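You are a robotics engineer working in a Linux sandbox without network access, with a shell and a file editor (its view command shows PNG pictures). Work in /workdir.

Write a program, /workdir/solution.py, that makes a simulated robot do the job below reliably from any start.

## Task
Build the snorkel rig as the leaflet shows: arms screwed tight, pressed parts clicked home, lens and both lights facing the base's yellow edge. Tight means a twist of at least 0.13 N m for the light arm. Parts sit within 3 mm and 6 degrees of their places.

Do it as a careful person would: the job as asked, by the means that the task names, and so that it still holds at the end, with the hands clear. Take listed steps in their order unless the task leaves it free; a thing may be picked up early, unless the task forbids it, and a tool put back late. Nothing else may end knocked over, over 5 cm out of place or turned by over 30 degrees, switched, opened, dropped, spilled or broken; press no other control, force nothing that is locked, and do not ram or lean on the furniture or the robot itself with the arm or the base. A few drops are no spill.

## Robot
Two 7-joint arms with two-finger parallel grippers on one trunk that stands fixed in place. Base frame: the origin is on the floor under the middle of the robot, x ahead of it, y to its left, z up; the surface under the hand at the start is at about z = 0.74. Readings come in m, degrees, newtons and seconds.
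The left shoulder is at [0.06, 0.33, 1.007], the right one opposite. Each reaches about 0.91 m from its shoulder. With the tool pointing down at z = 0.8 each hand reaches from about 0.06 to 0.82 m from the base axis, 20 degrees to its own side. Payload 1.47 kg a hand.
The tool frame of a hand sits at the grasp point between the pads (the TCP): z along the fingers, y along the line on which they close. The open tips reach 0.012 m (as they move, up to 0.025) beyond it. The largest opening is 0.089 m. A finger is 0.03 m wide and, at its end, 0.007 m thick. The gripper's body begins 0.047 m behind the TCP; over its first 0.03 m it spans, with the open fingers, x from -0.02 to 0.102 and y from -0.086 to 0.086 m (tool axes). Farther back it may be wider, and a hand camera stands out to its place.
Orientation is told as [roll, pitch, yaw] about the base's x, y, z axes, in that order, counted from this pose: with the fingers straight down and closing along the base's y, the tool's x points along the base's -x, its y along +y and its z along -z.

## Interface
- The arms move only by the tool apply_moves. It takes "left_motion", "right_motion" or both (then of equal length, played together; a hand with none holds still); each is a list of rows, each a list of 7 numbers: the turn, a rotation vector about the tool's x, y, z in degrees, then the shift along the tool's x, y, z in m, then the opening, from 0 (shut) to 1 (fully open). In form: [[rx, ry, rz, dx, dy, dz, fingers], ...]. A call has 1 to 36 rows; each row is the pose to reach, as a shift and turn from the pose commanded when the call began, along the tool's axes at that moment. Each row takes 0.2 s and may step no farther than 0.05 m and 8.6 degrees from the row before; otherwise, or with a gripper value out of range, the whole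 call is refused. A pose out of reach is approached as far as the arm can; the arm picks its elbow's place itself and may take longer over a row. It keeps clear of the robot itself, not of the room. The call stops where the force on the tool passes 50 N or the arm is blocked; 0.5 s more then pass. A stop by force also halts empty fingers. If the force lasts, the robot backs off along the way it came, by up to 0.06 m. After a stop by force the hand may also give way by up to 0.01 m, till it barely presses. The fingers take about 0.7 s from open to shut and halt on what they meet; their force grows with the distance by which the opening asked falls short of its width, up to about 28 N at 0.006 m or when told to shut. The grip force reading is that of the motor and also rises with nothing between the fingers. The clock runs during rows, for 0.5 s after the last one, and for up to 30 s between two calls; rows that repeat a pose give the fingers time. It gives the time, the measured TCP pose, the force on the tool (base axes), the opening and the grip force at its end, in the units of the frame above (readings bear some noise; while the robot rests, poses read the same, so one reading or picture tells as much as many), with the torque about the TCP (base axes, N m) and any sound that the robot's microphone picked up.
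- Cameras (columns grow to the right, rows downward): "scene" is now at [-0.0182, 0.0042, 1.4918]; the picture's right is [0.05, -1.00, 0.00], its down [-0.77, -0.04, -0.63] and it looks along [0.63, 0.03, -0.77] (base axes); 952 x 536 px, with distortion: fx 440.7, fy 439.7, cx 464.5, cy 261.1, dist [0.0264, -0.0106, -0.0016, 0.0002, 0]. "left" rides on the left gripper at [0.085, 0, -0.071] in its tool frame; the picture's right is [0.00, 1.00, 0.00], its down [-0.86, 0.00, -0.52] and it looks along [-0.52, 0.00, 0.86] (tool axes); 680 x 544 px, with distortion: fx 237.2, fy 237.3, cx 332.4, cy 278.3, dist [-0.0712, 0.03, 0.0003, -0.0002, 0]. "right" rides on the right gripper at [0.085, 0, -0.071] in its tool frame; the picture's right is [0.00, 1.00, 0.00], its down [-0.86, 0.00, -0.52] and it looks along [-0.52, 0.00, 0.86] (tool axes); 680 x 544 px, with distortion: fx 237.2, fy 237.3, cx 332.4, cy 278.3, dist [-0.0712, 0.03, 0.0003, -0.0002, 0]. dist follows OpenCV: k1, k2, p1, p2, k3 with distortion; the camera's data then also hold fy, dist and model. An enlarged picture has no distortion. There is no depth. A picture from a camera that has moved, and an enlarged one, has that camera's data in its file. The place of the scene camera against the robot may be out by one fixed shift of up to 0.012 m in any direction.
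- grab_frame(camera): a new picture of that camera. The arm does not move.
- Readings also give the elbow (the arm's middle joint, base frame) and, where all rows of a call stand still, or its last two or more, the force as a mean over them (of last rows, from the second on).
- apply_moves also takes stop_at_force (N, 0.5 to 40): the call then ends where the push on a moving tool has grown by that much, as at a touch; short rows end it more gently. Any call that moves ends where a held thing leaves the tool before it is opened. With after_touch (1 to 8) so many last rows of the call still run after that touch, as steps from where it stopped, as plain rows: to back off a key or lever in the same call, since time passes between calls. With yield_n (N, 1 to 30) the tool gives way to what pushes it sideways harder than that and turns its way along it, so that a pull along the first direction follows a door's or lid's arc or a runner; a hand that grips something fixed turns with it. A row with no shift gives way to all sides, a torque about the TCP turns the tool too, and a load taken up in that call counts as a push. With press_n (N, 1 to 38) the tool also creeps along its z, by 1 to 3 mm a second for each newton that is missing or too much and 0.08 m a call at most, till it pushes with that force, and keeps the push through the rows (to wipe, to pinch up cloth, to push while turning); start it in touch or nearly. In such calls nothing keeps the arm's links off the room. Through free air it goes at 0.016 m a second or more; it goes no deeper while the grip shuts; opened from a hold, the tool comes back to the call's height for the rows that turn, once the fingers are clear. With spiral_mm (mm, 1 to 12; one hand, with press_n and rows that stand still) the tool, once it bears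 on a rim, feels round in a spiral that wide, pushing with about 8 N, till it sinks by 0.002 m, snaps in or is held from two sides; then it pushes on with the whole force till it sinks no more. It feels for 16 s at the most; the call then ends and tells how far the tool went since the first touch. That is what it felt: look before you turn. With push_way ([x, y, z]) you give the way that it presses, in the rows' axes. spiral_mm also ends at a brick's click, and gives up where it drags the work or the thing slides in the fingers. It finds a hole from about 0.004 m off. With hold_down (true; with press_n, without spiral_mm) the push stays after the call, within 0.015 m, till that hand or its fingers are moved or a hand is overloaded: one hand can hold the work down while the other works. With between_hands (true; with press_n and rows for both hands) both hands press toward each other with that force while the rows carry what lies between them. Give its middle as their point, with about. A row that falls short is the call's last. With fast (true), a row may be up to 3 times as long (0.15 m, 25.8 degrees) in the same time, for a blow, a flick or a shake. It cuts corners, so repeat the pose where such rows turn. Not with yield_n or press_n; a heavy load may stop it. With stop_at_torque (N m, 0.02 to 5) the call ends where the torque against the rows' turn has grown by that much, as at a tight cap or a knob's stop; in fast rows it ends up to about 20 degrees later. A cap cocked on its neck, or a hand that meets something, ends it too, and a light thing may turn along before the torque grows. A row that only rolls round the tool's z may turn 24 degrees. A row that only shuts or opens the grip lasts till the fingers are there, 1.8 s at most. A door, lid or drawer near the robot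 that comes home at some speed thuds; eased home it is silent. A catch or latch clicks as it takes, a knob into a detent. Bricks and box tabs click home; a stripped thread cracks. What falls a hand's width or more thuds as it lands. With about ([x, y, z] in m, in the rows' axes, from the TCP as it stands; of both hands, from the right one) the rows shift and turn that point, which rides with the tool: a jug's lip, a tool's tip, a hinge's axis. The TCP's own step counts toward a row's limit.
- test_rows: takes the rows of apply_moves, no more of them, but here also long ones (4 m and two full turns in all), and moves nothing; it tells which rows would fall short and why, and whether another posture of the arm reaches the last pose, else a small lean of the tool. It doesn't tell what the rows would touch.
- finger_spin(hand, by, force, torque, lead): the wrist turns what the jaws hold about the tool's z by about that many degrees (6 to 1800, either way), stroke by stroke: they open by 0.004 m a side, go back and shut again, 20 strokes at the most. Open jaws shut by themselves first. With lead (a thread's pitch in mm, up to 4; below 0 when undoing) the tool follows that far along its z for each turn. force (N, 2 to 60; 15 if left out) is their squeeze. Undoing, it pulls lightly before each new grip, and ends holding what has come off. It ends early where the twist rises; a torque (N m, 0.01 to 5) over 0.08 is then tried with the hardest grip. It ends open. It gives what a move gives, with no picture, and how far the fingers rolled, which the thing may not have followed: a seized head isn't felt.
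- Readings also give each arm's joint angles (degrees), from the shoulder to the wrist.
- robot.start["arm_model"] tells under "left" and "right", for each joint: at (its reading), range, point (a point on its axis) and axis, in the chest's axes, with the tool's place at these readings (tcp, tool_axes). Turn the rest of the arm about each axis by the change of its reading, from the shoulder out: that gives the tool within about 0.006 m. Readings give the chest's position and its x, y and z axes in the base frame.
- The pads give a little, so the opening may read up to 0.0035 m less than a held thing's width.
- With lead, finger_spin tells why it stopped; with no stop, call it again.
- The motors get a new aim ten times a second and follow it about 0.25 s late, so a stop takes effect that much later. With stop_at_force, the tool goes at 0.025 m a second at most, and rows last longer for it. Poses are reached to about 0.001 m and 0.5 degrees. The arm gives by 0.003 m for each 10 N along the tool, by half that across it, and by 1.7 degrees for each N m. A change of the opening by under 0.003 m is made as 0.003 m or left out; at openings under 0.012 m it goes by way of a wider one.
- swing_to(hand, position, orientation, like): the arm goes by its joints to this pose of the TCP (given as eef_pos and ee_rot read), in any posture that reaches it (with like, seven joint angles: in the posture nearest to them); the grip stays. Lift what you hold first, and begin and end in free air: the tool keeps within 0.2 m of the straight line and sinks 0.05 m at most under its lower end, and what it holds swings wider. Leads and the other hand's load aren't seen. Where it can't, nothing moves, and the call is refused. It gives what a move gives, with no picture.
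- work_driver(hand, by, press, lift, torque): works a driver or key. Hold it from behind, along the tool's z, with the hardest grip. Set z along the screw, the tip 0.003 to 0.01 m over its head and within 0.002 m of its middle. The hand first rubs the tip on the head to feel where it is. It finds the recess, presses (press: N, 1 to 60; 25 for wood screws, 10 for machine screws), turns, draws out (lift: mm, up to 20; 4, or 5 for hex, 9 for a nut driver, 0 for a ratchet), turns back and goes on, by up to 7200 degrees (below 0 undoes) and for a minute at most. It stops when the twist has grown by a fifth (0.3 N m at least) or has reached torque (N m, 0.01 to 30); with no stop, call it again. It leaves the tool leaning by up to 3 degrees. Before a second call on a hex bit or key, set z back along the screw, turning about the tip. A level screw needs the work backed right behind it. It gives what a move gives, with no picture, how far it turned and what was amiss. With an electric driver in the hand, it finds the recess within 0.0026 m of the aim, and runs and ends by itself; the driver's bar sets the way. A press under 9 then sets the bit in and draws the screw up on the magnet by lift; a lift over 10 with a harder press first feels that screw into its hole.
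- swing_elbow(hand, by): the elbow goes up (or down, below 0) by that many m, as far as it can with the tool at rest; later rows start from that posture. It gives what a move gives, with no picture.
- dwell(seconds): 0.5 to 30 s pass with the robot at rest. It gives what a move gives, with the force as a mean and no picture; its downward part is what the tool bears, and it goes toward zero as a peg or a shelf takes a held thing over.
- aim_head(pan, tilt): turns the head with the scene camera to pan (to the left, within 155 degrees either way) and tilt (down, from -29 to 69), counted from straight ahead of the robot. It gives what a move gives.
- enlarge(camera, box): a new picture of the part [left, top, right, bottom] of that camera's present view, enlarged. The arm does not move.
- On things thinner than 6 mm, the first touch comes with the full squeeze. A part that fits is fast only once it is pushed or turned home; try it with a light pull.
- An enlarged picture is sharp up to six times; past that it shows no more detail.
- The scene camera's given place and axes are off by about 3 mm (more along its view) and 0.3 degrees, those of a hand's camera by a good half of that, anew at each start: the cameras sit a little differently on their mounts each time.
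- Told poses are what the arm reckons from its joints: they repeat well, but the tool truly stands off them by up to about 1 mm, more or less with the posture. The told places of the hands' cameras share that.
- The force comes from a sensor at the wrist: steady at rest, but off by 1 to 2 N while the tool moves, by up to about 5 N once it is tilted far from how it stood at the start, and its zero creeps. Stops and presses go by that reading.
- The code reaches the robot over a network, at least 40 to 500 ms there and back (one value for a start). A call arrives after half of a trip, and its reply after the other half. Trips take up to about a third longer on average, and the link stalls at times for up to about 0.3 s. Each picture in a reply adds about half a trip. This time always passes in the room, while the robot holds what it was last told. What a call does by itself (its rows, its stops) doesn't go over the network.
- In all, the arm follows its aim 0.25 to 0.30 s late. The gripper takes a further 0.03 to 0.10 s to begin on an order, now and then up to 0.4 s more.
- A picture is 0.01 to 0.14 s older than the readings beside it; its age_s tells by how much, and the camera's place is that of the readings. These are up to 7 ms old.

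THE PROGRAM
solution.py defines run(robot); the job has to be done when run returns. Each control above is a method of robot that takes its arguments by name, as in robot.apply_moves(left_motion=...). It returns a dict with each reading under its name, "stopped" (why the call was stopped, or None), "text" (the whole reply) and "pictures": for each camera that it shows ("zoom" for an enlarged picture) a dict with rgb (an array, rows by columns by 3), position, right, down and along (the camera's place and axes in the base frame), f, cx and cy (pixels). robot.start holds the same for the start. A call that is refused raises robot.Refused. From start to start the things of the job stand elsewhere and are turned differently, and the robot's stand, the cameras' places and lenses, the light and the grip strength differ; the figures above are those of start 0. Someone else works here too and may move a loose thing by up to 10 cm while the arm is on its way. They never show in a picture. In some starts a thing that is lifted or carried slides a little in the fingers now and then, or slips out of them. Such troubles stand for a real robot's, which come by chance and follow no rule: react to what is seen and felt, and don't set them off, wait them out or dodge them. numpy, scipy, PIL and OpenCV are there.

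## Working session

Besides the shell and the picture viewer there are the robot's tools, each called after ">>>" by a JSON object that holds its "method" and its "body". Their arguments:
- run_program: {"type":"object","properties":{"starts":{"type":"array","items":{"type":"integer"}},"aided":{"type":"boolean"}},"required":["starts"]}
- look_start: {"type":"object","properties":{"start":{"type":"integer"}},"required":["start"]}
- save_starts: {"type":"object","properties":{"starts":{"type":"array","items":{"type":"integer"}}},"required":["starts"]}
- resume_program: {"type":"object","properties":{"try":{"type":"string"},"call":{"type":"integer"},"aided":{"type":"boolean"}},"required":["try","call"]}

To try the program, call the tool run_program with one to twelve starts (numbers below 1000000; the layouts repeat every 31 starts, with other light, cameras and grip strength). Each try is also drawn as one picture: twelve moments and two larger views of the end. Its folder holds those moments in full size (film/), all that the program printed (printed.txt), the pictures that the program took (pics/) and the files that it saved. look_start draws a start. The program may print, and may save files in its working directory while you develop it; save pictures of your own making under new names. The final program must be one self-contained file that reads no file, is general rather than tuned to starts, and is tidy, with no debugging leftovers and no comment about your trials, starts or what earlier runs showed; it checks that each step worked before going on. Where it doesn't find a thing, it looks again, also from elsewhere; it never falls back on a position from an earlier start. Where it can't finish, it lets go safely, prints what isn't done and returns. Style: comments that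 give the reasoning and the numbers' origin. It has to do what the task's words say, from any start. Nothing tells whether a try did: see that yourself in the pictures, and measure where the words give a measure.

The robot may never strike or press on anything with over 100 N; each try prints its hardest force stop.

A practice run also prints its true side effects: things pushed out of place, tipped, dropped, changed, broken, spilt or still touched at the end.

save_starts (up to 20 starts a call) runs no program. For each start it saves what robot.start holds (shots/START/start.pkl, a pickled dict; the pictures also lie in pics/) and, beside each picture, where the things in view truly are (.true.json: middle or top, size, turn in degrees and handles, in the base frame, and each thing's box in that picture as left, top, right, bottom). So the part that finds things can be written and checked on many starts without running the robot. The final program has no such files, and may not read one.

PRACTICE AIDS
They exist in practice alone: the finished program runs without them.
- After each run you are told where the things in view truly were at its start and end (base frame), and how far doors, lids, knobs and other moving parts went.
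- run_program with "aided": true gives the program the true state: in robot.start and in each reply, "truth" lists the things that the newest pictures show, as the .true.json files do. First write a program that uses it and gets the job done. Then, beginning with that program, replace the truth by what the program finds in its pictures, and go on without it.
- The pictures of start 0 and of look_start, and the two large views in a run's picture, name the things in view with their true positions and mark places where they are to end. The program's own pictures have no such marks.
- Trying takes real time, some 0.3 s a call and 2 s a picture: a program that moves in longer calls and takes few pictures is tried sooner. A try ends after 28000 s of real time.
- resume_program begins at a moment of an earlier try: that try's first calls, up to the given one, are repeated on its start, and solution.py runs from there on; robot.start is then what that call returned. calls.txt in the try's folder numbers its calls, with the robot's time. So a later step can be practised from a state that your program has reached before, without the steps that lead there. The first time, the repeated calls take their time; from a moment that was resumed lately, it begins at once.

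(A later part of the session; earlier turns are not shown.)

```bash
cd /workdir && ls && wc -l src/* && cmp solution.py /tmp/final_041.py && diff -r src /tmp/src_041 | head -120
```

```text
dev
pics
runs
shots
solution.py
src
start0
    19 src/00_head.py
   261 src/10_shapes.py
   358 src/15_parts.py
   173 src/20_fit.py
   192 src/25_find.py
   330 src/28_bench.py
    85 src/29_camera.py
   263 src/30_hand.py
   237 src/40_plan.py
   721 src/50_work.py
  2639 total
diff -r src/10_shapes.py /tmp/src_041/10_shapes.py
48,52d47
< def spun(T, point, degrees):
<     """T turned about the vertical through one of its own points."""
<     return nudged(T, np.r_[np.radians(degrees) * UP, 0, 0, 0], carry(T, point))
< 
< 
diff -r src/28_bench.py /tmp/src_041/28_bench.py
178,179c178
<         The head's word on it is good to half a degree. A right fit meets over half of the edges, a wrong one
<         fewer. Edges pull only from 2 mm away, so if no small turn fits, the likeliest are also begun shifted.
---
>         The head's word on it is good to half a degree. A right fit meets over 55 % of the edges, a wrong one fewer.
184c183,184
<         def fitted(T):
---
>         def fitted(degrees, x):
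>             T = base.pose @ pose((x, 0, 0), turn(UP, degrees)) @ pose((-x, 0, 0))
186,197c186,189
< 
<         def turns(angles, pivots):
<             return [fitted(spun(base.pose, x * X, way * angle)) for angle in angles for way in (1, -1) for x in pivots]
< 
<         best = fitted(base.pose)
<         fits = [best, *(turns((2, 5, 8), (-0.1, 0, 0.1)) if best[1] < 0.55 else ())]
<         if max(map(second, fits)) < 0.48:
<             fits += turns(np.arange(3.5, 30, 1.5), (-0.1, 0.1))
<             for count in (4, 1):
<                 fits += [fitted(shifted(T, turn(UP, heading) @ X * 3.5 * MM))
<                          for T, _ in sorted(fits, key=second)[-count:] for heading in range(0, 360, 60)]
<         best = max((each for each in fits if each[1] > best[1] + 0.08), key=second, default=best)
---
>         best = fitted(0, 0)
>         if best[1] < 0.55:
>             turned = max((fitted(degrees, x) for degrees in (-8, -5, -2, 2, 5, 8) for x in (-0.1, 0, 0.1)), key=second)
>             best = turned if turned[1] > best[1] + 0.08 else best
diff -r src/40_plan.py /tmp/src_041/40_plan.py
38a39,43
> def spun(T, point, degrees):
>     """T turned about the vertical through one of its own points."""
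>     return nudged(T, np.r_[np.radians(degrees) * UP, 0, 0, 0], carry(T, point))
> 
> 
```

```bash
cd /workdir && cat src/50_work.py
```

```text
# ----------------------------------------------------------------------------------------------
# The work
# ----------------------------------------------------------------------------------------------

CATCH = 3 * MM  # a catch holds a part up by under 2 mm, a rim that it has missed by over 5 mm
UPRIGHT_REACH = 0.67  # from the shoulder, for a hand that points straight down from over a light arm's top
ATTEMPTS = 12  # at one seat; a slip or a moved part costs one each


class Builder:
    def __init__(self, robot):
        self.robot, self.bench = robot, Bench()
        self.hands = [Hand(robot, name) for name in ("left", "right")]
        self.head = self.last_overview = None
        self.barred = []  # (hand, tool pose) pairs that have failed for the present seat
        self.errand = None  # the pair that a hand last set out for
        self.subject = None  # the thing that was last chosen for that seat

    # ---- Moving about

    def travel(self, hand, goal, purpose, opening=None):
        """Takes a hand through free air to a pose, once the other is home; tells whether it got there.

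        If it doesn't, or couldn't go on to the pose that is the purpose of it, that one is barred.
        Where no way leads there, the arm's posture may be at fault, so it tries once more from its home.
        """
        def way():
            poses = find_way(hand, goal, cloud)
            return poses if poses and hand.reaches([*poses, purpose]) else None

        cloud, self.errand = self.bench.cloud(), (hand, purpose)
        cramped = opening and opening > hand.opening + MM and clearance(hand, hand.aim, opening, cloud) < 3 * MM
        flipped = not hand.held and hand.joints[5] < 0  # a wrist that has bent the other way soon meets its limits
        self.park(None if cramped or flipped else hand)
        if opening:
            hand.set_opening(opening)
        if not (poses := way()) and not hand.is_home():
            self.park()
            poses = way()
        if poses and hand.follow(poses):
            return True
        self.barred.append(self.errand)
        return False

    def park(self, but=None):
        for hand in self.hands:
            if hand is not but and not hand.is_home():
                poses = find_way(hand, hand.home, self.bench.cloud())
                arrived = poses and hand.follow(poses)
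                if not arrived and hand.aim[2, 3] < hand.home[2, 3]:
                    hand.grope((hand.home[2, 3] - hand.aim[2, 3]) * UP, 0.005)
                if not arrived or np.abs(hand.joints - HOME_JOINTS).max() > 45:
                    hand.swing_home()

    def hover(self, points, earlier=(), hands=None):
        """Brings an empty hand's camera to where it looks down on these points; gives that hand, or None.

        It likes to be 55 degrees away from the earlier views, which may take a slanting one. Where the
        place is too far, the hand stays nearer, and at last leans outward.
        """
        middle, cloud = points.mean(0), self.bench.cloud()
        tall = [body for body in self.bench.bodies() if body[0].gap(carry(inverse(body[1]), [middle])) > 0.01]
        options = []
        for hand, roll, height, (nearer, lean), ahead in itertools.product(
                hands or self.hands, range(-120, 121, 30), (0.1, 0.16, 0.24),
                ((0, 0), (0.06, 0), (0.12, 0), (0.12, 30)), (-0.04, 0.04)[:1 + bool(earlier)]):
            inward = unit((hand.shoulder - middle) * (1, 1, 0))
            axes = tool_axes(hand.bearing(middle) + 180 + roll, lean * np.cross(UP, inward)[:2])
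            T = pose(middle + height * UP + ahead * axes[:, 0] + nearer * inward, axes)
            if np.isfinite(hand.effort(T)):
                frame = hand.camera.frame(T)
                unseen = 1 - frame.shows(points[::max(1, len(points) // 40)], tall).mean()
                cosines = [unit(frame.eye - middle) @ unit(each.view.eye - middle) for each in earlier]
                alike = max([np.cos(np.radians(55)), *cosines])
                options.append((hand.effort(T) + 8 * (height + nearer) + lean / 30 + 4 * unseen + 6 * alike, hand, T))
        roomy = (option for option in sorted(options, key=first) if clearance(*option[1:], WIDEST, cloud) > 0.02)
        for _, hand, T in itertools.islice(roomy, 0, 20, 4):
            if self.travel(hand, T, T, WIDEST):
                return hand
        return None

    # ---- Looking

    def overview(self, fine):
        """The table from the head, with both hands out of the way: in one picture, or finer in four."""
        self.park()
        self.head.whole.blockers = [hand.upper_arm() for hand in self.hands]
        zone = level_grid((0.2, 1.11), (-0.75, 0.76), 0.1).reshape(-1, 3)
        if self.bench.rim is not None:
            zone = np.vstack([np.c_[self.bench.rim, np.full(4, z)] for z in (TABLE_Z, TABLE_Z + 0.05)])
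        view = self.head.panorama(zone) if fine else self.head.look(zone)
        self.last_overview = Finder(view, self.head.table_rgb, np.array([0.6, 0, TABLE_Z]))
        return self.last_overview

    def survey(self):
        """Checks with the head that each thing is still at its place, and seeks those that aren't."""
        bench = self.bench
        sought = bench.review(self.overview(fine=False)) + bench.missing()
        if sought:
            finder, before = self.overview(fine=True), bench.base.pose
            if bench.base in sought:
                bench.seek(finder, [bench.base], FROM_AFAR)
                # With parts on it the base's two ends look alike, but a shove doesn't turn it right round.
                if angle_between(bench.base.pose, before) > 90:
                    bench.base.lay(bench.base.pose @ upright(0, 0, 0, 180))
            bench.seek(finder, [thing for thing in sought if thing is not bench.base], FROM_AFAR)
        bench.check_heading(self.last_overview.view)
        self.note_strays()

    def note_strays(self):
        """While a part is missing, any odd patch in the last overview may be it, and is kept clear of."""
        bench = self.bench
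        bench.strays = self.last_overview.strays(bench.bodies(), bench.rim) if bench.missing() else []

    def examine(self, hand, thing, radius=0.025):
        """Takes a loose thing's exact pose from the hand camera, about radius from where it was; gives its score."""
        view = hand.camera.look(carry(thing.pose, thing.kind.rough.hull), radius)
        return self.bench.pin_down(hand.camera.finder(view, thing.middle), thing, radius)

    def give_up_on(self, thing, believed):
        self.bench.mistaken.append((thing.kind, carry(believed, thing.kind.shape.middle)))
        thing.lose(believed)

    def inspect(self, hand, thing, radius=0.025):
        believed = thing.pose
        if self.examine(hand, thing, radius) < FOUND:
            self.give_up_on(thing, believed)
            raise Trouble(f"the {thing.kind.name} isn't where it was")

    def study(self, thing):
        """Looks at a loose thing till views from two sides agree, since one alone can suit a wrong pose;
        tells whether it is there."""
        believed, score = thing.pose, FOUND * bool(thing.views)
        for _ in range(3):
            if len(thing.views) < 2 and (hand := self.hover(carry(thing.pose, thing.kind.rough.hull), thing.views)):
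                score = self.examine(hand, thing)
        if score < FOUND:
            self.give_up_on(thing, believed)
        self.note_strays()
        return score >= FOUND

    def hunt(self, thing, seat=None):
        """Seeks with the hands' cameras what the head can't make out: at its seat, at odd patches, where it
        was lost, where its colour shows, round the rig that may hide it, and then all over the table."""
        bench, kind, finder, last = self.bench, thing.kind, self.last_overview, thing.last
        if seat and last is not None and np.hypot(*(last - seat.pose(bench))[:2, 3]) < 0.08:
            hand = self.hover(carry(seat.pose(bench), kind.rough.hull))
            if hand and self.verify(hand, thing, seat, felt=False):
                return self.note_strays()
        places = [points.mean(0) for points in bench.strays[:2] if len(points) > 20]
        places += [] if last is None else [carry(last, kind.shape.middle)]
        places += finder.seeds(kind, finder.rivals(kind, bench.bodies()), bench.rim)[:2]
        places += [] if thing is bench.base else list(carry(bench.base.pose, [(0, 0.1, 0), (0, -0.1, 0)]))
        grid = level_grid((0.34, 0.8), (-0.6, 0.61), 0.2).reshape(-1, 3)
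        places += sorted(grid[bench.inland(grid) > 0.04], key=lambda place: np.linalg.norm(place - (places or grid)[0]))
        for place in places:
            patch = level_grid(*[(-0.1, 0.11)] * 2, 0.05, 0).reshape(-1, 3) + (*place[:2], TABLE_Z + 0.03)
            if hand := self.hover(patch):
                close = hand.camera.finder(hand.camera.look(patch, 0.05), patch.mean(0))
                bench.seek(close, [thing], FROM_NEAR)
                if thing.loose is not None:
                    thing.views = [close]
                    if self.study(thing):
                        return
                    thing.last = last
        bench.mistaken = []
        raise Trouble(f"the {kind.name} is nowhere to be seen")

    def measure_hold(self, hand, views=(), good=0.85):
        """Takes from the hand camera how the part sits in the jaws; tells whether it has slid much.

        A slide is looked for unless the part scores well where it was.
        """
        kind, tool, before, others = hand.held.kind, hand.aim, hand.hold, self.bench.bodies()
        views = [hand.camera.look(carry(tool @ before, kind.rough.hull), 0.015), *views]
        if kind.soft:
            fingers = [(finger_shape(round(hand.width / MM)), tool)]
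            views = [view.narrowed(hand.opening / hand.width).place(view.pose, fingers) for view in views]
        finder = hand.camera.finder(views[0], carry(tool @ before, kind.shape.middle))
        pads, down = np.array([0, 0, tip_reach(hand.width) - 0.005]), unit(-tool[2, :3] * (1, 0, 1))
        # The pads fix the part along their closing line and against two of its turns, even when it slips.
        axes = tool[:3, :3] @ np.c_[np.cross(Y, down), Y, down]
        gripped = stiffness((0.4, 0.4, 0.7), (0.15, 0.3, 0.1), axes)
        sliding = stiffness((0.4, 0.15, 0.7), (0.3, 0.3, 2), axes)
        swivelling = stiffness((0.7, 4, 1.5), (2, 0.4, 2), axes)

        def fitted(spread, swivel=0, slide=0):
            """One view hardly tells a part that is turned and farther off from one that isn't. So the score
            has to pay for each mm and degree of slip, and least for a plain slide under the part's weight."""
            T = tool @ nudged(before, np.r_[0, np.radians(swivel), 0, slide * MM * down], pads)
            T, _ = fit(views, [(kind.shape, T)], spread, 3 * MM, others)
            slip = offset_from(inverse(tool) @ T, before, pads)
            degrees, (aside, sunk) = np.degrees(abs(slip[1])), np.abs(slip[3:] @ np.c_[np.cross(Y, down), down]) / MM
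            score = finder.score(kind, T, others)[0]
            return score - min(0.2, 0.015 * degrees + 0.025 * aside + 0.007 * sunk), score, inverse(tool) @ T, slip

        best = fitted(gripped)
        if best[0] < good:
            best = max(best, *(fitted(sliding, 0, slide) for slide in (0, 3, 6, 10, 15, 22)), key=first)
        if best[0] < 0.75:
            starts = itertools.product((0, -10, 10, -22, 22, -40, 40), (0, 5, 10))
            best = max(best, *(fitted(swivelling, *start) for start in starts), key=first)
        _, score, hold, slip = best
        if score < 0.3:
            raise Trouble(f"the {kind.name} can't be made out in the hand")
        hand.hold, slid = hold, np.linalg.norm(slip[3:]) > 3 * MM or np.linalg.norm(slip[:3]) > np.radians(3)
        if slid:
            hand.sunk += slip[5]
        return slid

    def has_slid(self, hand):
        """A thorough look at the hold. What can't be made out is lowered by feel alone."""
        try:
            return self.measure_hold(hand, good=1.0)
        except Trouble:
            return False

    def locate_rig(self, views, others):
        """Takes the base's pose from all that is mounted on it, since a press may have shifted it."""
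        bench = self.bench
        flat = upright(*bench.base.pose[:2, 3], TABLE_Z, yaw_of(bench.base.pose))
        rig = [(bench.base.kind.shape, flat), *bench.riders(bench.base, flat)]
        others = [*others, *(thing.body for thing in bench.placed(bench.base) if thing.seat is None)]
        best = (flat, 0.0)
        # Its 3 mm walls can hold a fit that is one edge out, above all along the base, where few edges tell.
        near = np.array([0 * X, X, -X, 2 * X, -2 * X, Y, -Y]) * 3 * MM
        for good, shifts in ((1, near), (0.55, level_grid(*[(-9 * MM, 10 * MM)] * 2, 6 * MM, 0).reshape(-1, 3))):
            if best[1] < good:
                found = best_fit(views, rig, shifts @ flat[:3, :3].T, RIG_ON_TABLE, 4 * MM, others)
                best = max(best, found, key=second)
        if best[1] < 0.3:
            raise Trouble("the base isn't where it was")
        bench.base.lay(best[0])

    def set_up(self):
        """Clears the head's view, learns where everything is, and sets the three cameras right."""
        bench, base = self.bench, self.bench.base
        for hand in self.hands:
            if self.head is None:
                hand.camera.calibrate()
                hand.move(shifted(hand.aim, UP * max(0.0, 1.05 - hand.aim[2, 3])))
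                hand.swing_home()
        self.robot.aim_head(pan=0, tilt=52)
        self.head = Camera(self.robot, "scene", self.robot.grab_frame(camera="scene")["pictures"]["scene"])
        finder = self.overview(fine=True)
        bench.find_table(finder)
        bench.seek(finder, [thing for thing in bench.things if thing.kind.name != "leaflet"], FROM_AFAR)
        self.note_strays()

        # The head's camera may be out by 12 mm and 0.3 degrees, or 24 mm on the table. A hand's look at the
        # base sets it right, and all that it saw.
        if base.pose is None:
            self.hunt(base)
        if not (hand := self.hover(carry(base.pose, base.kind.rough.hull))):
            raise Trouble("no hand gets over the base")
        self.inspect(hand, base, 0.035)
        self.park()
        view = self.head.look(carry(base.pose, base.kind.rough.hull), 0.03)
        shifts = level_grid(*[(-24 * MM, 25 * MM)] * 2, 6 * MM, 0).reshape(-1, 3)
        T, met = best_fit([view], [base.body], shifts, stiffness(0.2, 8), 5 * MM, bench.bodies(base))
        if met < 0.4:
            raise Trouble("the base has been moved")
        told, true = view.pose, self.head.whole.place(base.pose @ inverse(T) @ view.pose).pose
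        for thing in bench.placed(base):
            pixel = view.place(told).project(thing.middle)
            thing.lay(shifted(thing.pose, view.place(true).on_level(pixel, thing.middle[2])[0] - thing.middle))
< truncated lines 267-431 >
...h.free_spots():
                    place = spots[attempt % len(spots)]
                    self.put_down(hand, thing.kind.lying((hand.aim @ hand.hold)[:3, :3], *place))
        if any(hand.held for hand in self.hands):
            raise Trouble("there is nowhere to put a part down")

    def take_stock(self):
        """Begins a step, or takes it up again: after a failed attempt, how the part lies is not taken on trust."""
        self.clear_hands()
        self.survey()
        if self.subject and self.subject.loose is not None:
            self.subject.views = []
            self.study(self.subject)

    def draw_near(self, seats):
        """Pulls the rig nearer by its bar, if one of these seats is beyond an upright hand."""
        base, width = self.bench.base, 0.028
        ways = [[(hand.shoulder - seat.pose(self.bench)[:3, 3]) * (1, 1, 0) for hand in self.hands] for seat in seats]
        way = max((min(each, key=np.linalg.norm) for each in ways), key=np.linalg.norm)
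        if np.linalg.norm(way) < UPRIGHT_REACH:
            return
        self.take_stock()
        grasps = [base.pose @ pose((0, 0, 97 * MM + tip_reach(width)), tool_axes(yaw)) for yaw in (0, 180)]
        hand, grasp = min(itertools.product(self.hands, grasps), key=lambda pair: pair[0].effort(pair[1]))
        if not self.travel(hand, backed(grasp, STANDOFF), grasp, width + JAW_ROOM) or hand.grope(-STANDOFF * UP, 0.004):
            raise Trouble("no hand gets at the bar")
        hand.set_opening(0)
        hand.play(hand.steps([shifted(grasp, way - (UPRIGHT_REACH - 0.015) * unit(way))], 0.004))
        base.lay(shifted(base.pose, (hand.pose - grasp)[:3, 3] * (1, 1, 0)))
        hand.width = width
        self.let_go(hand, JAW_ROOM)

    def stage(self, seats):
        """Brings forward the parts that no arm would get at past the rig, once it has grown by these seats."""
        bench = self.bench
        self.take_stock()
        growth = [carry(shifted(bench.base.pose @ seat.place, 0.02 * UP), seat.kind.cloud) for seat in seats]
        cut_off = bench.loose(*(seat.kind for seat in seats))
        cloud = np.vstack([bench.cloud(*cut_off), *growth])  # the parts won't be in each other's way for long
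        for _ in range(10):
            cut_off = [thing for thing in cut_off if not Route(bench, self.hands, thing, None, cloud=cloud).found]
            if not cut_off:
                return
            thing, route = self.choose(cut_off, None)
            if self.take(thing, route):
                self.lift(route.hand, LIFT)
                self.clear_hands(growth)

    # ---- Mounting

    def lookout(self, hand, seat, tool):
        """The pose near a seat from which the camera sees most of its mouth past the held part."""
        bench, load = self.bench, (hand.held.kind.rough, hand.hold)
        receiver, cloud = seat.receiver.thing if seat.receiver else bench.base, bench.cloud()
        over = shifted(tool, (seat.travel + 0.02) * UP)
        room = min(0.01, clearance(hand, over, hand.opening, cloud, load)) - MM

        def merit(T):
            if not np.isfinite(hand.effort(T)) or clearance(hand, T, hand.opening, cloud, load) < room:
                return -np.inf
            others = [(hand.held.kind.shape, T @ hand.hold), *bench.bodies(receiver)]
            points, _, weight, _ = hand.camera.frame(T).edges_of(*receiver.body, others, seat.zone(bench))
            nearest = np.linalg.norm(points[:, None] - seat.zone(bench)[0], axis=2).argmin(1)
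            return np.bincount(nearest, weight, len(seat.mouths)).min()
        ahead = unit(tool[:3, 0] * (1, 1, 0))
        return max([over, *(shifted(over, turn(UP, a) @ ahead * 0.035) for a in range(90, 271, 45))], key=merit)

    def sight(self, hand, seat):
        """Measures the part in the hand and its seat with the same camera; tells whether the part has slid."""
        bench, kind = self.bench, hand.held.kind
        mouths, span = seat.zone(bench)
        wide = hand.camera.look(carry(bench.base.pose, bench.base.kind.rough.hull), 0.01)
        close = [hand.camera.look(np.vstack([mouth - span * UP / 2, mouth]), 0.8 * span) for mouth in mouths]
        slid = self.measure_hold(hand, close)
        load = (kind.shape, hand.aim @ hand.hold)
        self.locate_rig([wide, *close], [load])
        receiver = seat.receiver.thing if seat.receiver else bench.base
        nominal = bench.base.pose @ seat.receiver.place if seat.receiver else bench.base.pose
        T, met = fit(close, [receiver.body], stiffness((0.15, 0.15, 0.5), (1, 1, 0.3)), 2 * MM,
                     [load, *bench.bodies(receiver)], nominal, seat.zone(bench))
        if met > 0.35 and seat.receiver:
            receiver.seat = inverse(bench.base.pose) @ T
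        elif met > 0.35:
            receiver.lay(T)
        return slid

    def spiral(self, hand):
        """Feels round on the rim for the way in, lightly, since 7 N sideways would drag the base."""
        why = hand.play([hand.aim] * 3, press_n=5, spiral_mm=3, push_way=(-UP @ hand.aim[:3, :3]).tolist())
        return not re.search("slid|drag", str(why))

    def peck(self, hand, seat, level):
        """Seeks the way in by straight pushes. A spiral high on the rig would rock it and walk it round.

        A peg's chamfer and play take up 1.1 mm, so places 1.9 mm apart leave no gap.
        """
        middle = shifted(hand.aim, (level + seat.travel + 2.5 * MM - hand.aim[2, 3]) * UP)
        for radius, first_angle in ((1.9, 0), (3.3, 30), (3.8, 0)):
            for angle in range(first_angle, 360, 60):
                over = shifted(middle, turn(UP, angle) @ X * radius * MM)
                hand.play([shifted(hand.aim, (over - hand.aim)[2, 3] * UP), over, over])
                hand.feel(-(seat.travel + 2.5 * MM) * UP, force=9)
                if hand.pose[2, 3] - level < seat.travel / 2:
                    return True
        return False

    def insert(self, hand, seat, level):
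        """Lowers the part till the hand is at this level; tells whether it got as far as the catch or thread.

        A light touch stops it first. Then it pushes harder, as a chamfer or a snug fit may ask, and if that
        doesn't help it searches, once. A part that has slid down in the jaws only seems to be stuck.
        """
        enough, may_search = seat.travel - 2.5 * MM if seat.fixing == "screw" else CATCH, True
        for force in (4, *[9] * 7):
            before = hand.pose[2, 3] - level
            hand.feel(-(before + 2.5 * MM) * UP, force=force)
            if hand.pose[2, 3] - level < enough:
                return True
            if before - (hand.pose[2, 3] - level) > MM:
                hand.bear(0)
                continue
            hand.play([shifted(hand.pose, 0.5 * MM * UP)] * 2)
            if self.has_slid(hand) or not may_search:
                break
            if not (self.peck(hand, seat, level) if seat.aimed else self.spiral(hand)):
                break
            may_search = False
        return False

    def press(self, hand):
        """Presses till the catch clicks, as push fits take 6 to 30 N; tells whether it holds.

        If no click is heard a pull has to tell; 4.5 N is too little to raise the base.
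        """
        if not hand.clicked:
            hand.bear(33)
        hand.bear(0)
        holds = hand.clicked or hand.bear(-4.5)
        if holds and not hand.clicked:
            hand.bear(0)
        return holds

    def screw(self, hand, seat, level):
        """Runs an arm down its thread; tells whether it came tight, and at the bottom."""
        axis = seat.pose(self.bench)[:3, 3]
        # The wrist turns about the tool's own axis, so that is where the arm has to be.
        if np.hypot(*hand.hold[:2, 3]) > 1.5 * MM or lean_of(hand.hold @ pose(rotation=HANGING)) > 2:
            hand.set_opening(hand.width + RELEASE)
            hand.move(pose((*axis[:2], hand.aim[2, 3]), tool_axes(yaw_and_lean(hand.aim)[0])))
        fresh, tight, turned = hand.pose[2, 3] - level > CATCH, False, 0
        for twist in TWISTS:
            if not tight:
                tight, rolled = hand.spin(1440, twist)
                turned += rolled
        # The thread takes three turns. Tight within the first, it has started askew.
        if fresh and tight and turned < 360:
            hand.spin(-540, TWISTS[0])
            return False
        return tight

    def drive(self, hand, seat, level):
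        """Takes the held part down into its seat, makes it fast and lets go; False if it sticks, still held."""
        thing, base, start, hand.clicked = hand.held, self.bench.base, hand.aim, False
        if not self.insert(hand, seat, level):
            return False
        # The part has found the seat, so that is where the rig is, whether it was misjudged or has been dragged.
        base.lay(shifted(base.pose, (hand.pose - start)[:3, 3] * (1, 1, 0)))
        if seat.fixing == "press" and not self.press(hand):
            return False
        felt = seat.fixing != "screw" or self.screw(hand, seat, level)
        thing.lose(shifted(seat.pose(self.bench), np.clip(hand.pose[2, 3] - level, 0, seat.travel) * UP))
        self.let_go(hand)
        self.verify(hand, thing, seat, felt)
        if seat.thing is None:
            raise Trouble(f"the {thing.kind.name} isn't home")
        return True

    def mount(self, hand, seat, end):
        """Puts the held part in its seat, unless it has slid so much that this has to be planned anew."""
        bench = self.bench
        spin = inverse(seat.pose(bench)) @ end
        for _ in range(2):
            tool = seat.pose(bench) @ spin @ inverse(hand.hold)
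            if not self.travel(hand, self.lookout(hand, seat, tool), tool) or self.sight(hand, seat):
                return
            tool = seat.pose(bench) @ spin @ inverse(hand.hold)
            hand.move(*(shifted(tool, (seat.travel + over) * UP) for over in (0.015, 0.003)), metres=0.015)
            hand.unloaded = hand.force
            if self.drive(hand, seat, tool[2, 3]):
                return
            self.lift(hand, tool[2, 3] + seat.travel + 0.015 - hand.aim[2, 3])
        self.barred.append((hand, tool))
        raise Trouble(f"the {seat.kind.name} doesn't go in")

    def verify(self, hand, thing, seat, felt):
        """Looks whether a part is in its seat, on its way in, or not there; tells whether it was seen.

        Unless it is plainly home it is also looked at from another side. If it was felt to go home,
        a poor sight of it will do; what has to be made fast counts only then.
        """
        bench, kind, finders = self.bench, thing.kind, []
        home, others = seat.pose(bench), bench.bodies(thing)
        hull = carry(home, kind.rough.hull)
        points = np.vstack([hull, hull + min(seat.travel, 0.03) * UP])

        def fitted(rise):
            T, _ = fit([finder.view for finder in finders], [(kind.shape, shifted(home, rise * UP))],
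                       stiffness((1, 1, 3), (0.4, 0.4, 3)), 4 * MM, others)
            return np.mean([finder.score(kind, T, others)[0] for finder in finders]) - 0.1 * (rise > 0), T

        while hand:
            finders.insert(0, hand.camera.finder(hand.camera.look(points, 0.012), hull.mean(0)))
            score, T = fitted(0)
            if score < 0.75:
                score, T = max(map(fitted, np.arange(0, seat.travel + 0.005, 0.005)), key=first)
            plain = score > FOUND and (T - home)[2, 3] < 4 * MM
            hand = None if plain or len(finders) > 1 else self.hover(points, finders)
        if score < (0.25 if felt else FOUND):
            return False
        rise = (T - home)[2, 3] if felt else seat.rise(bench, T)
        if felt if seat.fixing else rise < 4 * MM:
            thing.seat, seat.thing = inverse(bench.base.pose) @ home, thing
        else:
            thing.lay(T, finders)
        return True

    def fill(self, seat):
        """Brings a part to this seat, by way of the table where it has to; each turn of the loop plans anew."""
        bench, goal = self.bench, seat
        self.take_stock()
        for thing in bench.missing():
            if thing.kind is seat.kind and seat.thing is None:
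                self.hunt(thing, seat)
        for _ in range(30):
            if seat.thing:
                return
            if hand := next((hand for hand in self.hands if hand.held), None):
                route = Route(bench, self.hands, hand.held, goal, hand, self.barred)
                if not route.found:
                    break
                if route.final:
                    self.mount(hand, seat, route.end)
                else:
                    self.put_down(hand, route.end)
                continue
            parts = sorted(bench.loose(seat.kind), key=lambda thing: distance(thing.pose, seat.pose(bench)))
            if seat.kind.name == "bar" and parts and parts[0].pose[2, 2] < -0.5:
                self.subject = parts[0]
                self.roll_over(parts[0])
                continue
            thing, route = self.choose(parts, seat)
            hand, goal = route.hand, route.seat
            if self.take(thing, route):
                # A part that is already part of the way in is driven on from there.
                rise = seat.rise(bench, hand.aim @ hand.hold) if goal else np.inf
                if rise > seat.mouths[0, 2] - 2 * MM or not self.drive(hand, seat, hand.aim[2, 3] - rise):
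                    self.lift(hand, LIFT)
        if seat.thing is None:
            raise Trouble(f"no way takes the {seat.kind.name} home")

    def persist(self, step, *arguments):
        """Takes a step up again after each trouble; gives the last one if it never got through."""
        self.barred, self.subject, trouble = [], None, None
        self.bench.mistaken, self.bench.lane = [], np.zeros((0, 3))
        for _ in range(ATTEMPTS):
            try:
                return step(*arguments)
            except Exception as error:  # a refused call or a fit that breaks down is met like any Trouble
                trouble = error
                if isinstance(error, Blocked) and self.errand:
                    self.barred.append(self.errand)
        return trouble

    def build(self):
        seats = leaflet_seats()
        trouble = self.persist(self.set_up)
        for i, seat in enumerate(seats):
            if not trouble and seats[i - 1].kind.name == "bar":  # the arms come next, which double the rig's height
                self.persist(self.draw_near, seats[i:i + 2])
                self.persist(self.stage, seats[i:])
            trouble = trouble or self.persist(self.fill, seat)
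        self.persist(self.clear_hands)
        self.persist(self.park)
        if trouble:
            print(f"Stopped: {trouble}. Not mounted:", ", ".join(seat.kind.name for seat in seats if not seat.thing))
        else:
            print("The snorkel rig is built.")


def run(robot):
    Builder(robot).build()
```

```bash
cd /workdir && sed -n 262,436p src/50_work.py
```

```text
            raise Trouble("the base has been moved")
        told, true = view.pose, self.head.whole.place(base.pose @ inverse(T) @ view.pose).pose
        for thing in bench.placed(base):
            pixel = view.place(told).project(thing.middle)
            thing.lay(shifted(thing.pose, view.place(true).on_level(pixel, thing.middle[2])[0] - thing.middle))

    # ---- Taking and leaving

    def in_the_way(self, thing):
        """The loose parts that keep a hand from a thing, worst first. They are to be put outside that arm's lane."""
        bench = self.bench
        others = [other for other in bench.loose(*KINDS.values()) if other is not thing and other.kind.grasps]
        route = Route(bench, self.hands, thing, None, barred=self.barred, cloud=bench.cloud(thing, *others))
        if not route.found:
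            return []
        bench.lane = np.linspace(thing.middle, route.hand.shoulder, 30)
        grasp = route.start @ route.grasp
        room = {other: min(room_to_take(route.hand, grasp, route.width, carry(other.pose, other.kind.cloud)))
                for other in others}
        return sorted((other for other in others if room[other] < 1.2 * MM), key=room.get)

    def choose(self, parts, seat):
        """The first of these parts that has a route to the seat, with that route.

        Failing that it is what lies in a part's way, or the part with any route to a free spot. A skew of
        20 degrees lets the hand lean more toward a far part, and so gains some 30 mm of reach.
        """
        def options():
            yield from ((thing, seat, 0) for thing in parts)
            studied = [thing for thing in parts if len(thing.views) > 1]  # any other may just be misjudged
            yield from ((other, None, 0) for thing in studied for other in self.in_the_way(thing))
            yield from itertools.product(studied, [None], (0, 20, -20))

        for thing, goal, skew in options():
            route = Route(self.bench, self.hands, thing, goal, barred=self.barred, skew=skew)
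            if route.found:
                self.subject = thing
                return thing, route
        self.subject = min(parts, key=lambda thing: len(thing.views), default=None)
        self.barred = []
        raise Trouble("no hand gets at the next part")

    def take(self, thing, route):
        """Shuts the route's hand on a loose thing; tells whether it did, or has first to plan anew."""
        hand, kind = route.hand, thing.kind
        # How an askew thing lies takes two views to tell, and its grasp's own view may be a poor one.
        if not thing.views and self.bench.rested(thing, thing.pose) is None:
            points = carry(thing.pose, kind.rough.hull)
            if looker := self.hover(points, hands=[hand]) or self.hover(points):
                self.inspect(looker, thing)
                return False
        thing.lay(route.start, thing.views)
        planned = route.start @ route.grasp
        opening = route.width + route.spread + JAW_ROOM
        if not self.travel(hand, backed(planned, STANDOFF), planned, opening):
            return False
        self.inspect(hand, thing)
        grasp = thing.pose @ route.grasp
        if distance(grasp, planned) > 0.008 or angle_between(grasp, planned) > 6:
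            return False
        hand.move(backed(grasp, 0.04))
        hand.unloaded = hand.force
        try:
            if hand.grope(0.0375 * grasp[:3, 2], 0.004):
                self.barred.append((hand, grasp))
                raise Trouble(f"the hand met something over the {kind.name}")
            # From so close a neighbour may hide the thing; then the look from farther back stands.
            earlier, score = (thing.pose, thing.views), self.examine(hand, thing, 0.008)
            anew = thing.pose @ route.grasp
            moved = distance(anew, grasp) > 0.005 or angle_between(anew, grasp) > 8
            if moved and score >= SURE:
                raise Trouble(f"the {kind.name} has moved")
            if moved or score < FOUND:
                thing.lay(*earlier)
            grasp = thing.pose @ route.grasp
            hand.play([*hand.steps([grasp]), grasp])
            if hand.load()[2] > 3:
                hand.bear(0)
            hand.set_opening(0)
            if abs(hand.opening - route.width - route.spread / 2) > min(0.005, route.width / 2) + route.spread / 2:
                hand.set_opening(opening)
                thing.views = []
                raise Trouble(f"the jaws missed the {kind.name}")
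        except Trouble:
            hand.move(backed(hand.aim, STANDOFF), metres=0.02)
            raise
        hand.held, hand.hold = thing, inverse(hand.aim) @ thing.pose @ route.twist
        hand.width, hand.firmness, hand.sunk = route.width, route.firm, 0.0
        thing.lay(None)
        return True

    def lift(self, hand, least):
        """Draws the held part straight up, by least or till it is clear of all else.

        No part weighs 2 N, so with 4 N something hangs on it: then it goes back and is let go.
        """
        thing, start, cloud = hand.held, hand.aim, self.bench.cloud()
        for height in np.arange(least, least + 0.125, 0.01):
            if thing.kind.rough.gap(carry(inverse(shifted(start, height * UP) @ hand.hold), cloud)).min() > 3 * MM:
                break
        for _ in range(5):
            touched = hand.feel((start[2, 3] + height - hand.aim[2, 3]) * UP, 0.005, 4.5)
            if not touched and hand.load()[2] > -4:
                return
            if hand.load()[2] < -4:
                break
        hand.grope((start[2, 3] - hand.aim[2, 3]) * UP, 0.002)
        thing.lay(hand.aim @ hand.hold)
        self.barred.append((hand, start))
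        self.let_go(hand)
        raise Trouble(f"the {thing.kind.name} is caught")

    def let_go(self, hand, room=RELEASE):
        hand.held = None
        hand.set_opening(hand.width + room)
        hand.move(backed(hand.aim, 0.05), metres=0.015)

    def put_down(self, hand, place):
        """Stands the held thing on the table, unless it has slid so much that this has to be planned anew."""
        thing, tool = hand.held, place @ inverse(hand.hold)
        if not self.travel(hand, shifted(tool, 0.025 * UP), tool) or self.has_slid(hand):
            return
        hand.move(shifted(place @ inverse(hand.hold), 0.02 * UP), metres=0.015)
        if not hand.grope(-0.016 * UP, 0.004):
            hand.grope(-0.006 * UP, 0.001)
        thing.lay(place)
        self.let_go(hand, JAW_ROOM)
        self.inspect(hand, thing)

    def roll_over(self, bar):
        """Rolls an upside-down bar onto its bottom, since no grasp can turn it so far.

        The fingers come down astride its peg, 4 mm from the raised edge, and roll it over the low one. A level
        push only slides it along, so they lean back like a ramp, and rise till it stands on its side.
        """
        opening, cloud, before = 0.04, self.bench.cloud(bar), bar.pose
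        edge = min(carry(before, np.array([(0, -14, 8), (0, 14, 8)]) * MM), key=lambda point: point[2])
        edge[2], back = TABLE_Z, unit(before[:3, 2] * (1, 1, 0))

        def sweep(lean, yaw):
            """Tool poses that take the leading corner of the 30 mm wide fingers so many mm from the low edge."""
            axes = tool_axes(yaw_of(before) + yaw, lean * np.cross(UP, back)[:2])
            tcp = edge + 0.015 * np.sign(axes[:, 0] @ back) * axes[:, 0] - tip_reach(opening) * axes[:, 2]
            low = 3 + 30 * np.sin(np.radians(lean))
            return [pose(tcp + (away * back + height * UP) * MM, axes)
                    for away, height in ((23, low), (17, low), (10, 22), (-20, 24))]

        for lean, yaw, hand in itertools.product((20, 10), (90, 270), self.hands):
            way = sweep(lean, yaw)
            roomy = all(np.isfinite(hand.effort(T)) and clearance(hand, T, opening, cloud) > 1.2 * MM for T in way)
            if roomy and self.travel(hand, backed(way[0], STANDOFF), way[0], opening):
                self.inspect(hand, bar)
                if distance(bar.pose, before) < 3 * MM and angle_between(bar.pose, before) < 6:
                    if not hand.grope(STANDOFF * way[0][:3, 2], 0.004):
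                        hand.move(*way[1:], metres=0.003)
                        bar.lay(upright(*(edge - 22 * MM * back), yaw_of(before)))
                    hand.move(backed(hand.aim, STANDOFF), metres=0.02)
                    self.inspect(hand, bar)
                return
        raise Trouble("the bar lies upside down where no hand gets at it")

    def clear_hands(self, growth=()):
        """Puts down whatever is held: in a stable way if that can be done, else as it hangs."""
        bench = self.bench
        for hand, attempt in itertools.product(self.hands, range(8)):
            if thing := hand.held:
                route = Route(bench, self.hands, thing, None, hand, self.barred, np.vstack([bench.cloud(), *growth]))
                if route.found:
                    self.put_down(hand, route.end)
                elif spots := bench.free_spots():
                    place = spots[attempt % len(spots)]
                    self.put_down(hand, thing.kind.lying((hand.aim @ hand.hold)[:3, :3], *place))
        if any(hand.held for hand in self.hands):
            raise Trouble("there is nowhere to put a part down")
```

```bash
cd /workdir && cat src/40_plan.py
```

```text
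# ----------------------------------------------------------------------------------------------
# Planning: where a hand fits, by which way it gets there, and which grasps take a part home
# ----------------------------------------------------------------------------------------------

STEEPEST = 56  # degrees of lean; beyond it the wrist comes down among the things on the table
STANDOFF = 0.06  # a hand looks at a part from this far back along its fingers
LIFT = 0.035  # clears the holders' pegs and slot, and the things' own neighbours
JAW_ROOM = 0.018  # the jaws open this much wider than a part to come over it
RELEASE = 0.009  # and this much to let it go
RELAY_COST = 4.0  # of putting a part down and taking it anew, on the scale of Hand.effort


def clearance(hand, T, width, cloud, load=None):
    """The least gap, up to 30 mm, between the cloud or the table and a hand at T with its load."""
    most = 0.03
    local = carry(inverse(T), cloud)
    near = local[(np.abs(local - (0.03, 0, -0.14)) < (0.125, 0.13, 0.2)).all(1)]
    gripper = gripper_shape(round(min(width, WIDEST) / MM))
    gaps = [gripper.gap(near).min(initial=most), carry(T, gripper.hull)[:, 2].min() - TABLE_Z]
    # The elbow rides above the line from the shoulder, so a 75 mm sleeve round that line holds the forearm.
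    ways = hand.wrists(T) - hand.shoulder
    high = cloud[cloud[:, 2] > hand.shoulder[2] + min(ways[:, 2].min(), 0) - 0.11] - hand.shoulder
    reach, squares = high @ ways.T, (ways * ways).sum(1)
    along = np.clip(reach / squares, 0, 1)
    apart = (high * high).sum(1)[:, None] - along * (2 * reach - along * squares)
    gaps.append(np.sqrt(np.abs(apart).min(initial=1.0)) - 0.075)
    if load:
        shape, held = load
        local = carry(inverse(held), local)
        near = local[np.linalg.norm(local - shape.middle, axis=1) < shape.radius + most]
        gaps += [shape.gap(near).min(initial=most), carry(T @ held, shape.hull)[:, 2].min() - TABLE_Z]
    return min(gaps)


def backed(T, by):
    return T @ pose((0, 0, -by))


def room_to_take(hand, T, width, cloud):
    """The gaps that a hand leaves as it comes to a grasp and lifts the part, one by one."""
    for by in (0, 0.025, STANDOFF):
        yield clearance(hand, backed(T, by), width + JAW_ROOM, cloud)
    yield clearance(hand, shifted(T, LIFT * UP), width, cloud)


def find_way(hand, goal, cloud):
    """Poses, a row apart, that take a hand to the goal by the lowest way that leaves 20 mm of room.

    Failing that it is the roomiest way, and None if each would come within 4 mm of something.
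    """
    start, width, load = hand.aim, hand.opening, hand.held and (hand.held.kind.rough, hand.hold)

    def via(T, z, other=None):
        place = T[:3, 3] if other is None else other
        T = pose((*place[:2], max(z, T[2, 3])), T[:3, :3])
        for _ in range(30):
            if np.isfinite(hand.effort(T, rolls=False)):
                break
            T = shifted(T, 0.01 * unit((hand.shoulder - T[:3, 3]) * (1, 1, 0)))
        return T

    def ways():
        yield [goal]
        heights = np.arange(min(start[2, 3], goal[2, 3]) + 0.03, 1.2, 0.04)
        for z in heights:
            yield [via(start, z), goal]
            yield [via(goal, z), goal]
            yield [via(start, z), via(goal, z), goal]
        for z, x, y in itertools.product(heights[::2], (0.32, 0.45), (0.2, 0.4, 0.0)):
            yield [via(start, z), via(goal, z, (x, hand.side * y)), via(goal, z), goal]

    ends = [min(0.02, clearance(hand, T, width, cloud, load) - MM) for T in (start, goal)]
    best = (-np.inf, None)
    for corners in ways():
        worst = np.inf
        for T in hand.steps(corners, 0.015, 6.0):
            # Near either end there can be no more room than the end itself has.
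            asked = min(0.02, *(room + 0.25 * distance(T, end) for room, end in zip(ends, (start, goal))))
            slack = 0.015 if distance(T, start) < 0.06 else 0.004  # the arm may stand stretched beyond the rule
            gap = clearance(hand, T, width, cloud, load) if np.isfinite(hand.effort(T, slack, False)) else -1
            worst = min(worst, gap - asked if gap > min(asked, 4 * MM) else -np.inf)
            if worst <= best[0]:
                break
        if worst > best[0]:
            best = (worst, corners)
        if worst >= 0:
            break
    return best[1] and hand.steps(best[1])


class Route:
    """The cheapest chain of grasps that takes a part from where it is to one of its seats.

    Each link is one hand with one grasp. Between links the part rests on a free spot of the table,
    which lets it change hands, come into easy reach or be turned over by up to twice STEEPEST.
    All poses are first costed by reach alone; only those on the best chain are checked for room,
    and the chain is sought anew till all of it has been checked.

    It gives hand, grasp (the tool in the part's frame), width, start (the part's pose, spun to
    suit), end (where that grasp takes it) and final (whether that is a seat). Without a seat it
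    ends on a free spot. The hands keep clear of the bench's cloud, unless another is given.
    With skew, the jaws come down that many degrees off square, and turn the part as they shut.
    """

    def __init__(self, bench, hands, thing, seat, holder=None, barred=(), cloud=None, skew=0):
        kind = self.kind = thing.kind
        self.skew, self.spread = skew, 0.026 * np.tan(np.radians(abs(skew)))  # the jaws have to be that much wider
        self.hands, self.seat, self.cloud = hands, seat, bench.cloud(thing) if cloud is None else cloud
        now = holder.aim @ holder.hold if holder else thing.pose
        if holder:
            # What has slid far out of the jaws may still be lowered into a plain seat, but not pressed or screwed.
            depth = max(holder.firmness - holder.sunk, MM)
            firmness = holder.firmness if seat and not seat.fixing and depth > 2 * MM else depth
            grasps, starts = [(inverse(holder.hold), holder.width, firmness, 0), *kind.grasps], []
        else:
            # Tenths of a mm of error in its height shouldn't decide whether the tips keep off the table.
            rested = bench.rested(thing, now)
            exact = rested is not None and distance(rested, now) < 2 * MM and angle_between(rested, now) < 3
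            start = spun(rested if exact else now, kind.shape.middle, skew)
            grasps, starts = kind.grasps, [start @ same for same in kind.alike]
        self.tools, self.widths, self.firmness, self.ranks = (np.array(column) for column in zip(*grasps))
        seats = [seat.pose(bench) @ spin for spin in kind.spins] if seat else []
        spots = bench.free_spots(thing)
        rests = [T for spot in spots for T in kind.all_yaws(kind.stable, spot, TABLE_Z, 30)]
        groups = [[T @ spin for spin in kind.spins if abs((T @ spin)[2, 1]) < 0.1 or kind.period] for T in rests]
        # Failing a stable way, a part is let down as it hangs, and left to topple.
        hanging = [[T] for spot in spots if not seat for T in kind.all_yaws([now[:3, :3]], spot, TABLE_Z + 4 * MM, 30)]
        groups += hanging
        self.poses = np.array([*starts, *seats, *itertools.chain(*groups)])
        self.first_seat, self.first_rest = len(starts), len(starts) + len(seats)
        self.node = np.repeat(np.arange(len(groups)), [len(group) for group in groups])
        self.cost = self.costs()
        self.cost[len(self.poses) - len(hanging):] += 2 * RELAY_COST
        if not seat:  # what is only put aside is best left the way up that it was
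            alike = np.abs(self.poses[self.first_rest:, 2, :3] @ now[2, :3])
            self.cost[self.first_rest:] += 1.5 * (1 - alike)[:, None, None]
        self.checked = np.zeros(self.cost.shape, bool)
        for hand, T in barred:
            self.bar(hand, T)
        self.found = self.solve(holder)

    def costs(self):
        """cost[pose, hand, grasp] from lean, reach, the wrist's turn and the table alone."""
        cost = np.full((len(self.poses), len(self.hands), len(self.tools)), np.inf)
        p, g = np.nonzero(-self.poses[:, 2, :3] @ self.tools[:, :3, 2].T > np.cos(np.radians(STEEPEST)))
        tools = self.poses[p] @ self.tools[g]
        tips = tools[:, 2, 3] + tools[:, 2, 2] * tip_reach(self.widths[g])
        low = tips - 0.015 * np.abs(tools[:, 2, 0]) - (self.widths[g] / 2 + 0.012) * np.abs(tools[:, 2, 1])
        seated = (p >= self.first_seat) & (p < self.first_rest)
        lean = np.degrees(np.arccos(np.clip(-tools[:, 2, 2], -1, 1)))
        easy = self.seat.lean if self.seat else 1
        # The hand's camera stands out so far that it is the first to meet the table on that side.
        low = np.minimum(low, tools[:, 2] @ (0.114, 0, -0.055, 1))
        # A shallow grip lets a part swivel; a leaning hand is worse at a seat than over the table.
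        own = 0.008 / self.firmness[g] + 0.5 * self.ranks[g] + (lean / np.where(seated, easy, 45)) ** 2
        # A part that lies off the table rests on something, be it known or not; the tips keep to half its height.
        floors = np.r_[[carry(T, self.kind.shape.hull)[:, 2].min() for T in self.poses[:self.first_seat]], TABLE_Z]
        floor = (TABLE_Z + np.maximum(floors[np.minimum(p, self.first_seat)], TABLE_Z)) / 2
        own[(low < floor + 1.2 * MM) | seated & ((lean > 1.8 * easy + 3) | (self.firmness[g] < 5 * MM))] = np.inf
        raised = tools.copy()
        raised[:, 2, 3] += np.where(seated, self.seat.travel + 0.02 if self.seat else 0, LIFT)
        for h, hand in enumerate(self.hands):
            cost[p, h, g] = own + np.max([hand.effort(T) for T in (tools, raised, backed(tools, STANDOFF))], 0)
        return cost

    def bar(self, hand, T):
        """Rules out tool poses close to one that failed."""
        tools = self.poses[:, None] @ self.tools
        close = (np.linalg.norm(tools[..., :3, 3] - T[:3, 3], axis=-1) < 0.03) \
            & ((tools[..., :3, :3] * T[:3, :3]).sum((-1, -2)) > 1 + 2 * np.cos(np.radians(22)))
        self.cost[:, self.hands.index(hand)][close] = np.inf

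    def crowding(self, p, h, g):
        """What it costs that a hand has little room at this pose; infinite if it has none."""
        hand, part, width = self.hands[h], self.poses[p], self.widths[g]
        T = part @ self.tools[g]
        own = carry(part, self.kind.cloud)
        if clearance(hand, T, width + RELEASE, own) < 0.5 * MM:
            return np.inf
        if self.first_seat <= p < self.first_rest:
            tests = [(T, width), (T, width + RELEASE), (backed(T, 0.03), width + RELEASE),
                     (shifted(T, self.seat.travel / 2 * UP), width)]
            return np.inf if any(clearance(hand, *test, self.cloud) < 1.2 * MM for test in tests) else 0.0
        if p >= self.first_rest and self.kind.rough.gap(carry(inverse(part), self.cloud)).min() < 0.02:
            return np.inf
        room = room_to_take(hand, T, width + self.spread, self.cloud)
        gaps = list(itertools.takewhile(lambda gap: gap > 1.2 * MM, room))
        return 1.5 * max(0.0, 1 - min(gaps) / (8 * MM)) if len(gaps) == 4 else np.inf

    def chain(self, holder):
        """The best chain by the present costs, as (pose, hand, grasp) numbers for each taking and leaving."""
        starts, seats, rests = np.split(self.cost, [self.first_seat, self.first_rest])
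        bounds = np.flatnonzero(np.diff(self.node, prepend=-1))
        nodes = np.minimum.reduceat(rests, bounds) if len(rests) else rests
        taking = starts.min(0, initial=np.inf)
        if holder:
            taking[self.hands.index(holder), 0] = 0.0
        # leaving[k]: the cost from holding the part in some grasp on, with k more rests on the way.
        leaving, onward = [seats.min(0, initial=np.inf)], [None]
        for k in range(4):
            onward.append(RELAY_COST + (nodes + leaving[k]).min((1, 2)) if self.seat or k else np.zeros(len(nodes)))
            leaving.append((nodes + onward[-1][:, None, None]).min(0, initial=np.inf))
            totals = [(taking + cost).min() for cost in leaving]
            if min(totals) < RELAY_COST * (k + 2):
                break
        k = int(np.argmin(totals))
        if not np.isfinite(totals[k]):
            return None
        h, g = np.unravel_index((taking + leaving[k]).argmin(), taking.shape)
        links = [] if holder else [(starts[:, h, g].argmin(), h, g)]
        while k > 0:
            node = (nodes[:, h, g] + onward[k]).argmin()
            rows = self.first_rest + np.flatnonzero(self.node == node)
            links.append((rows[self.cost[rows, h, g].argmin()], h, g))
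            k -= 1
            if not self.seat and k == 0:
                return links
            h, g = np.unravel_index((nodes[node] + leaving[k]).argmin(), taking.shape)
            links.append((rows[self.cost[rows, h, g].argmin()], h, g))
        return [*links, (self.first_seat + seats[:, h, g].argmin(), h, g)]

    def solve(self, holder):
        while links := self.chain(holder):
            unchecked = [link for link in links if not self.checked[link]]
            for link in unchecked:
                self.cost[link] += self.crowding(*link)
                self.checked[link] = True
            if not unchecked:
                p, h, g = links[0 if holder else 1]
                self.hand, self.width, self.firm = self.hands[h], self.widths[g], self.firmness[g]
                self.end, self.final = self.poses[p], p < self.first_rest
                self.start = spun(self.poses[links[0][0]], self.kind.shape.middle, -self.skew)
                tips = carry(self.tools[g], tip_reach(self.width) * Z)
                self.twist = inverse(self.start) @ spun(self.start, tips, self.skew)
                self.grasp = self.twist @ self.tools[g]
                return True
        return False
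```

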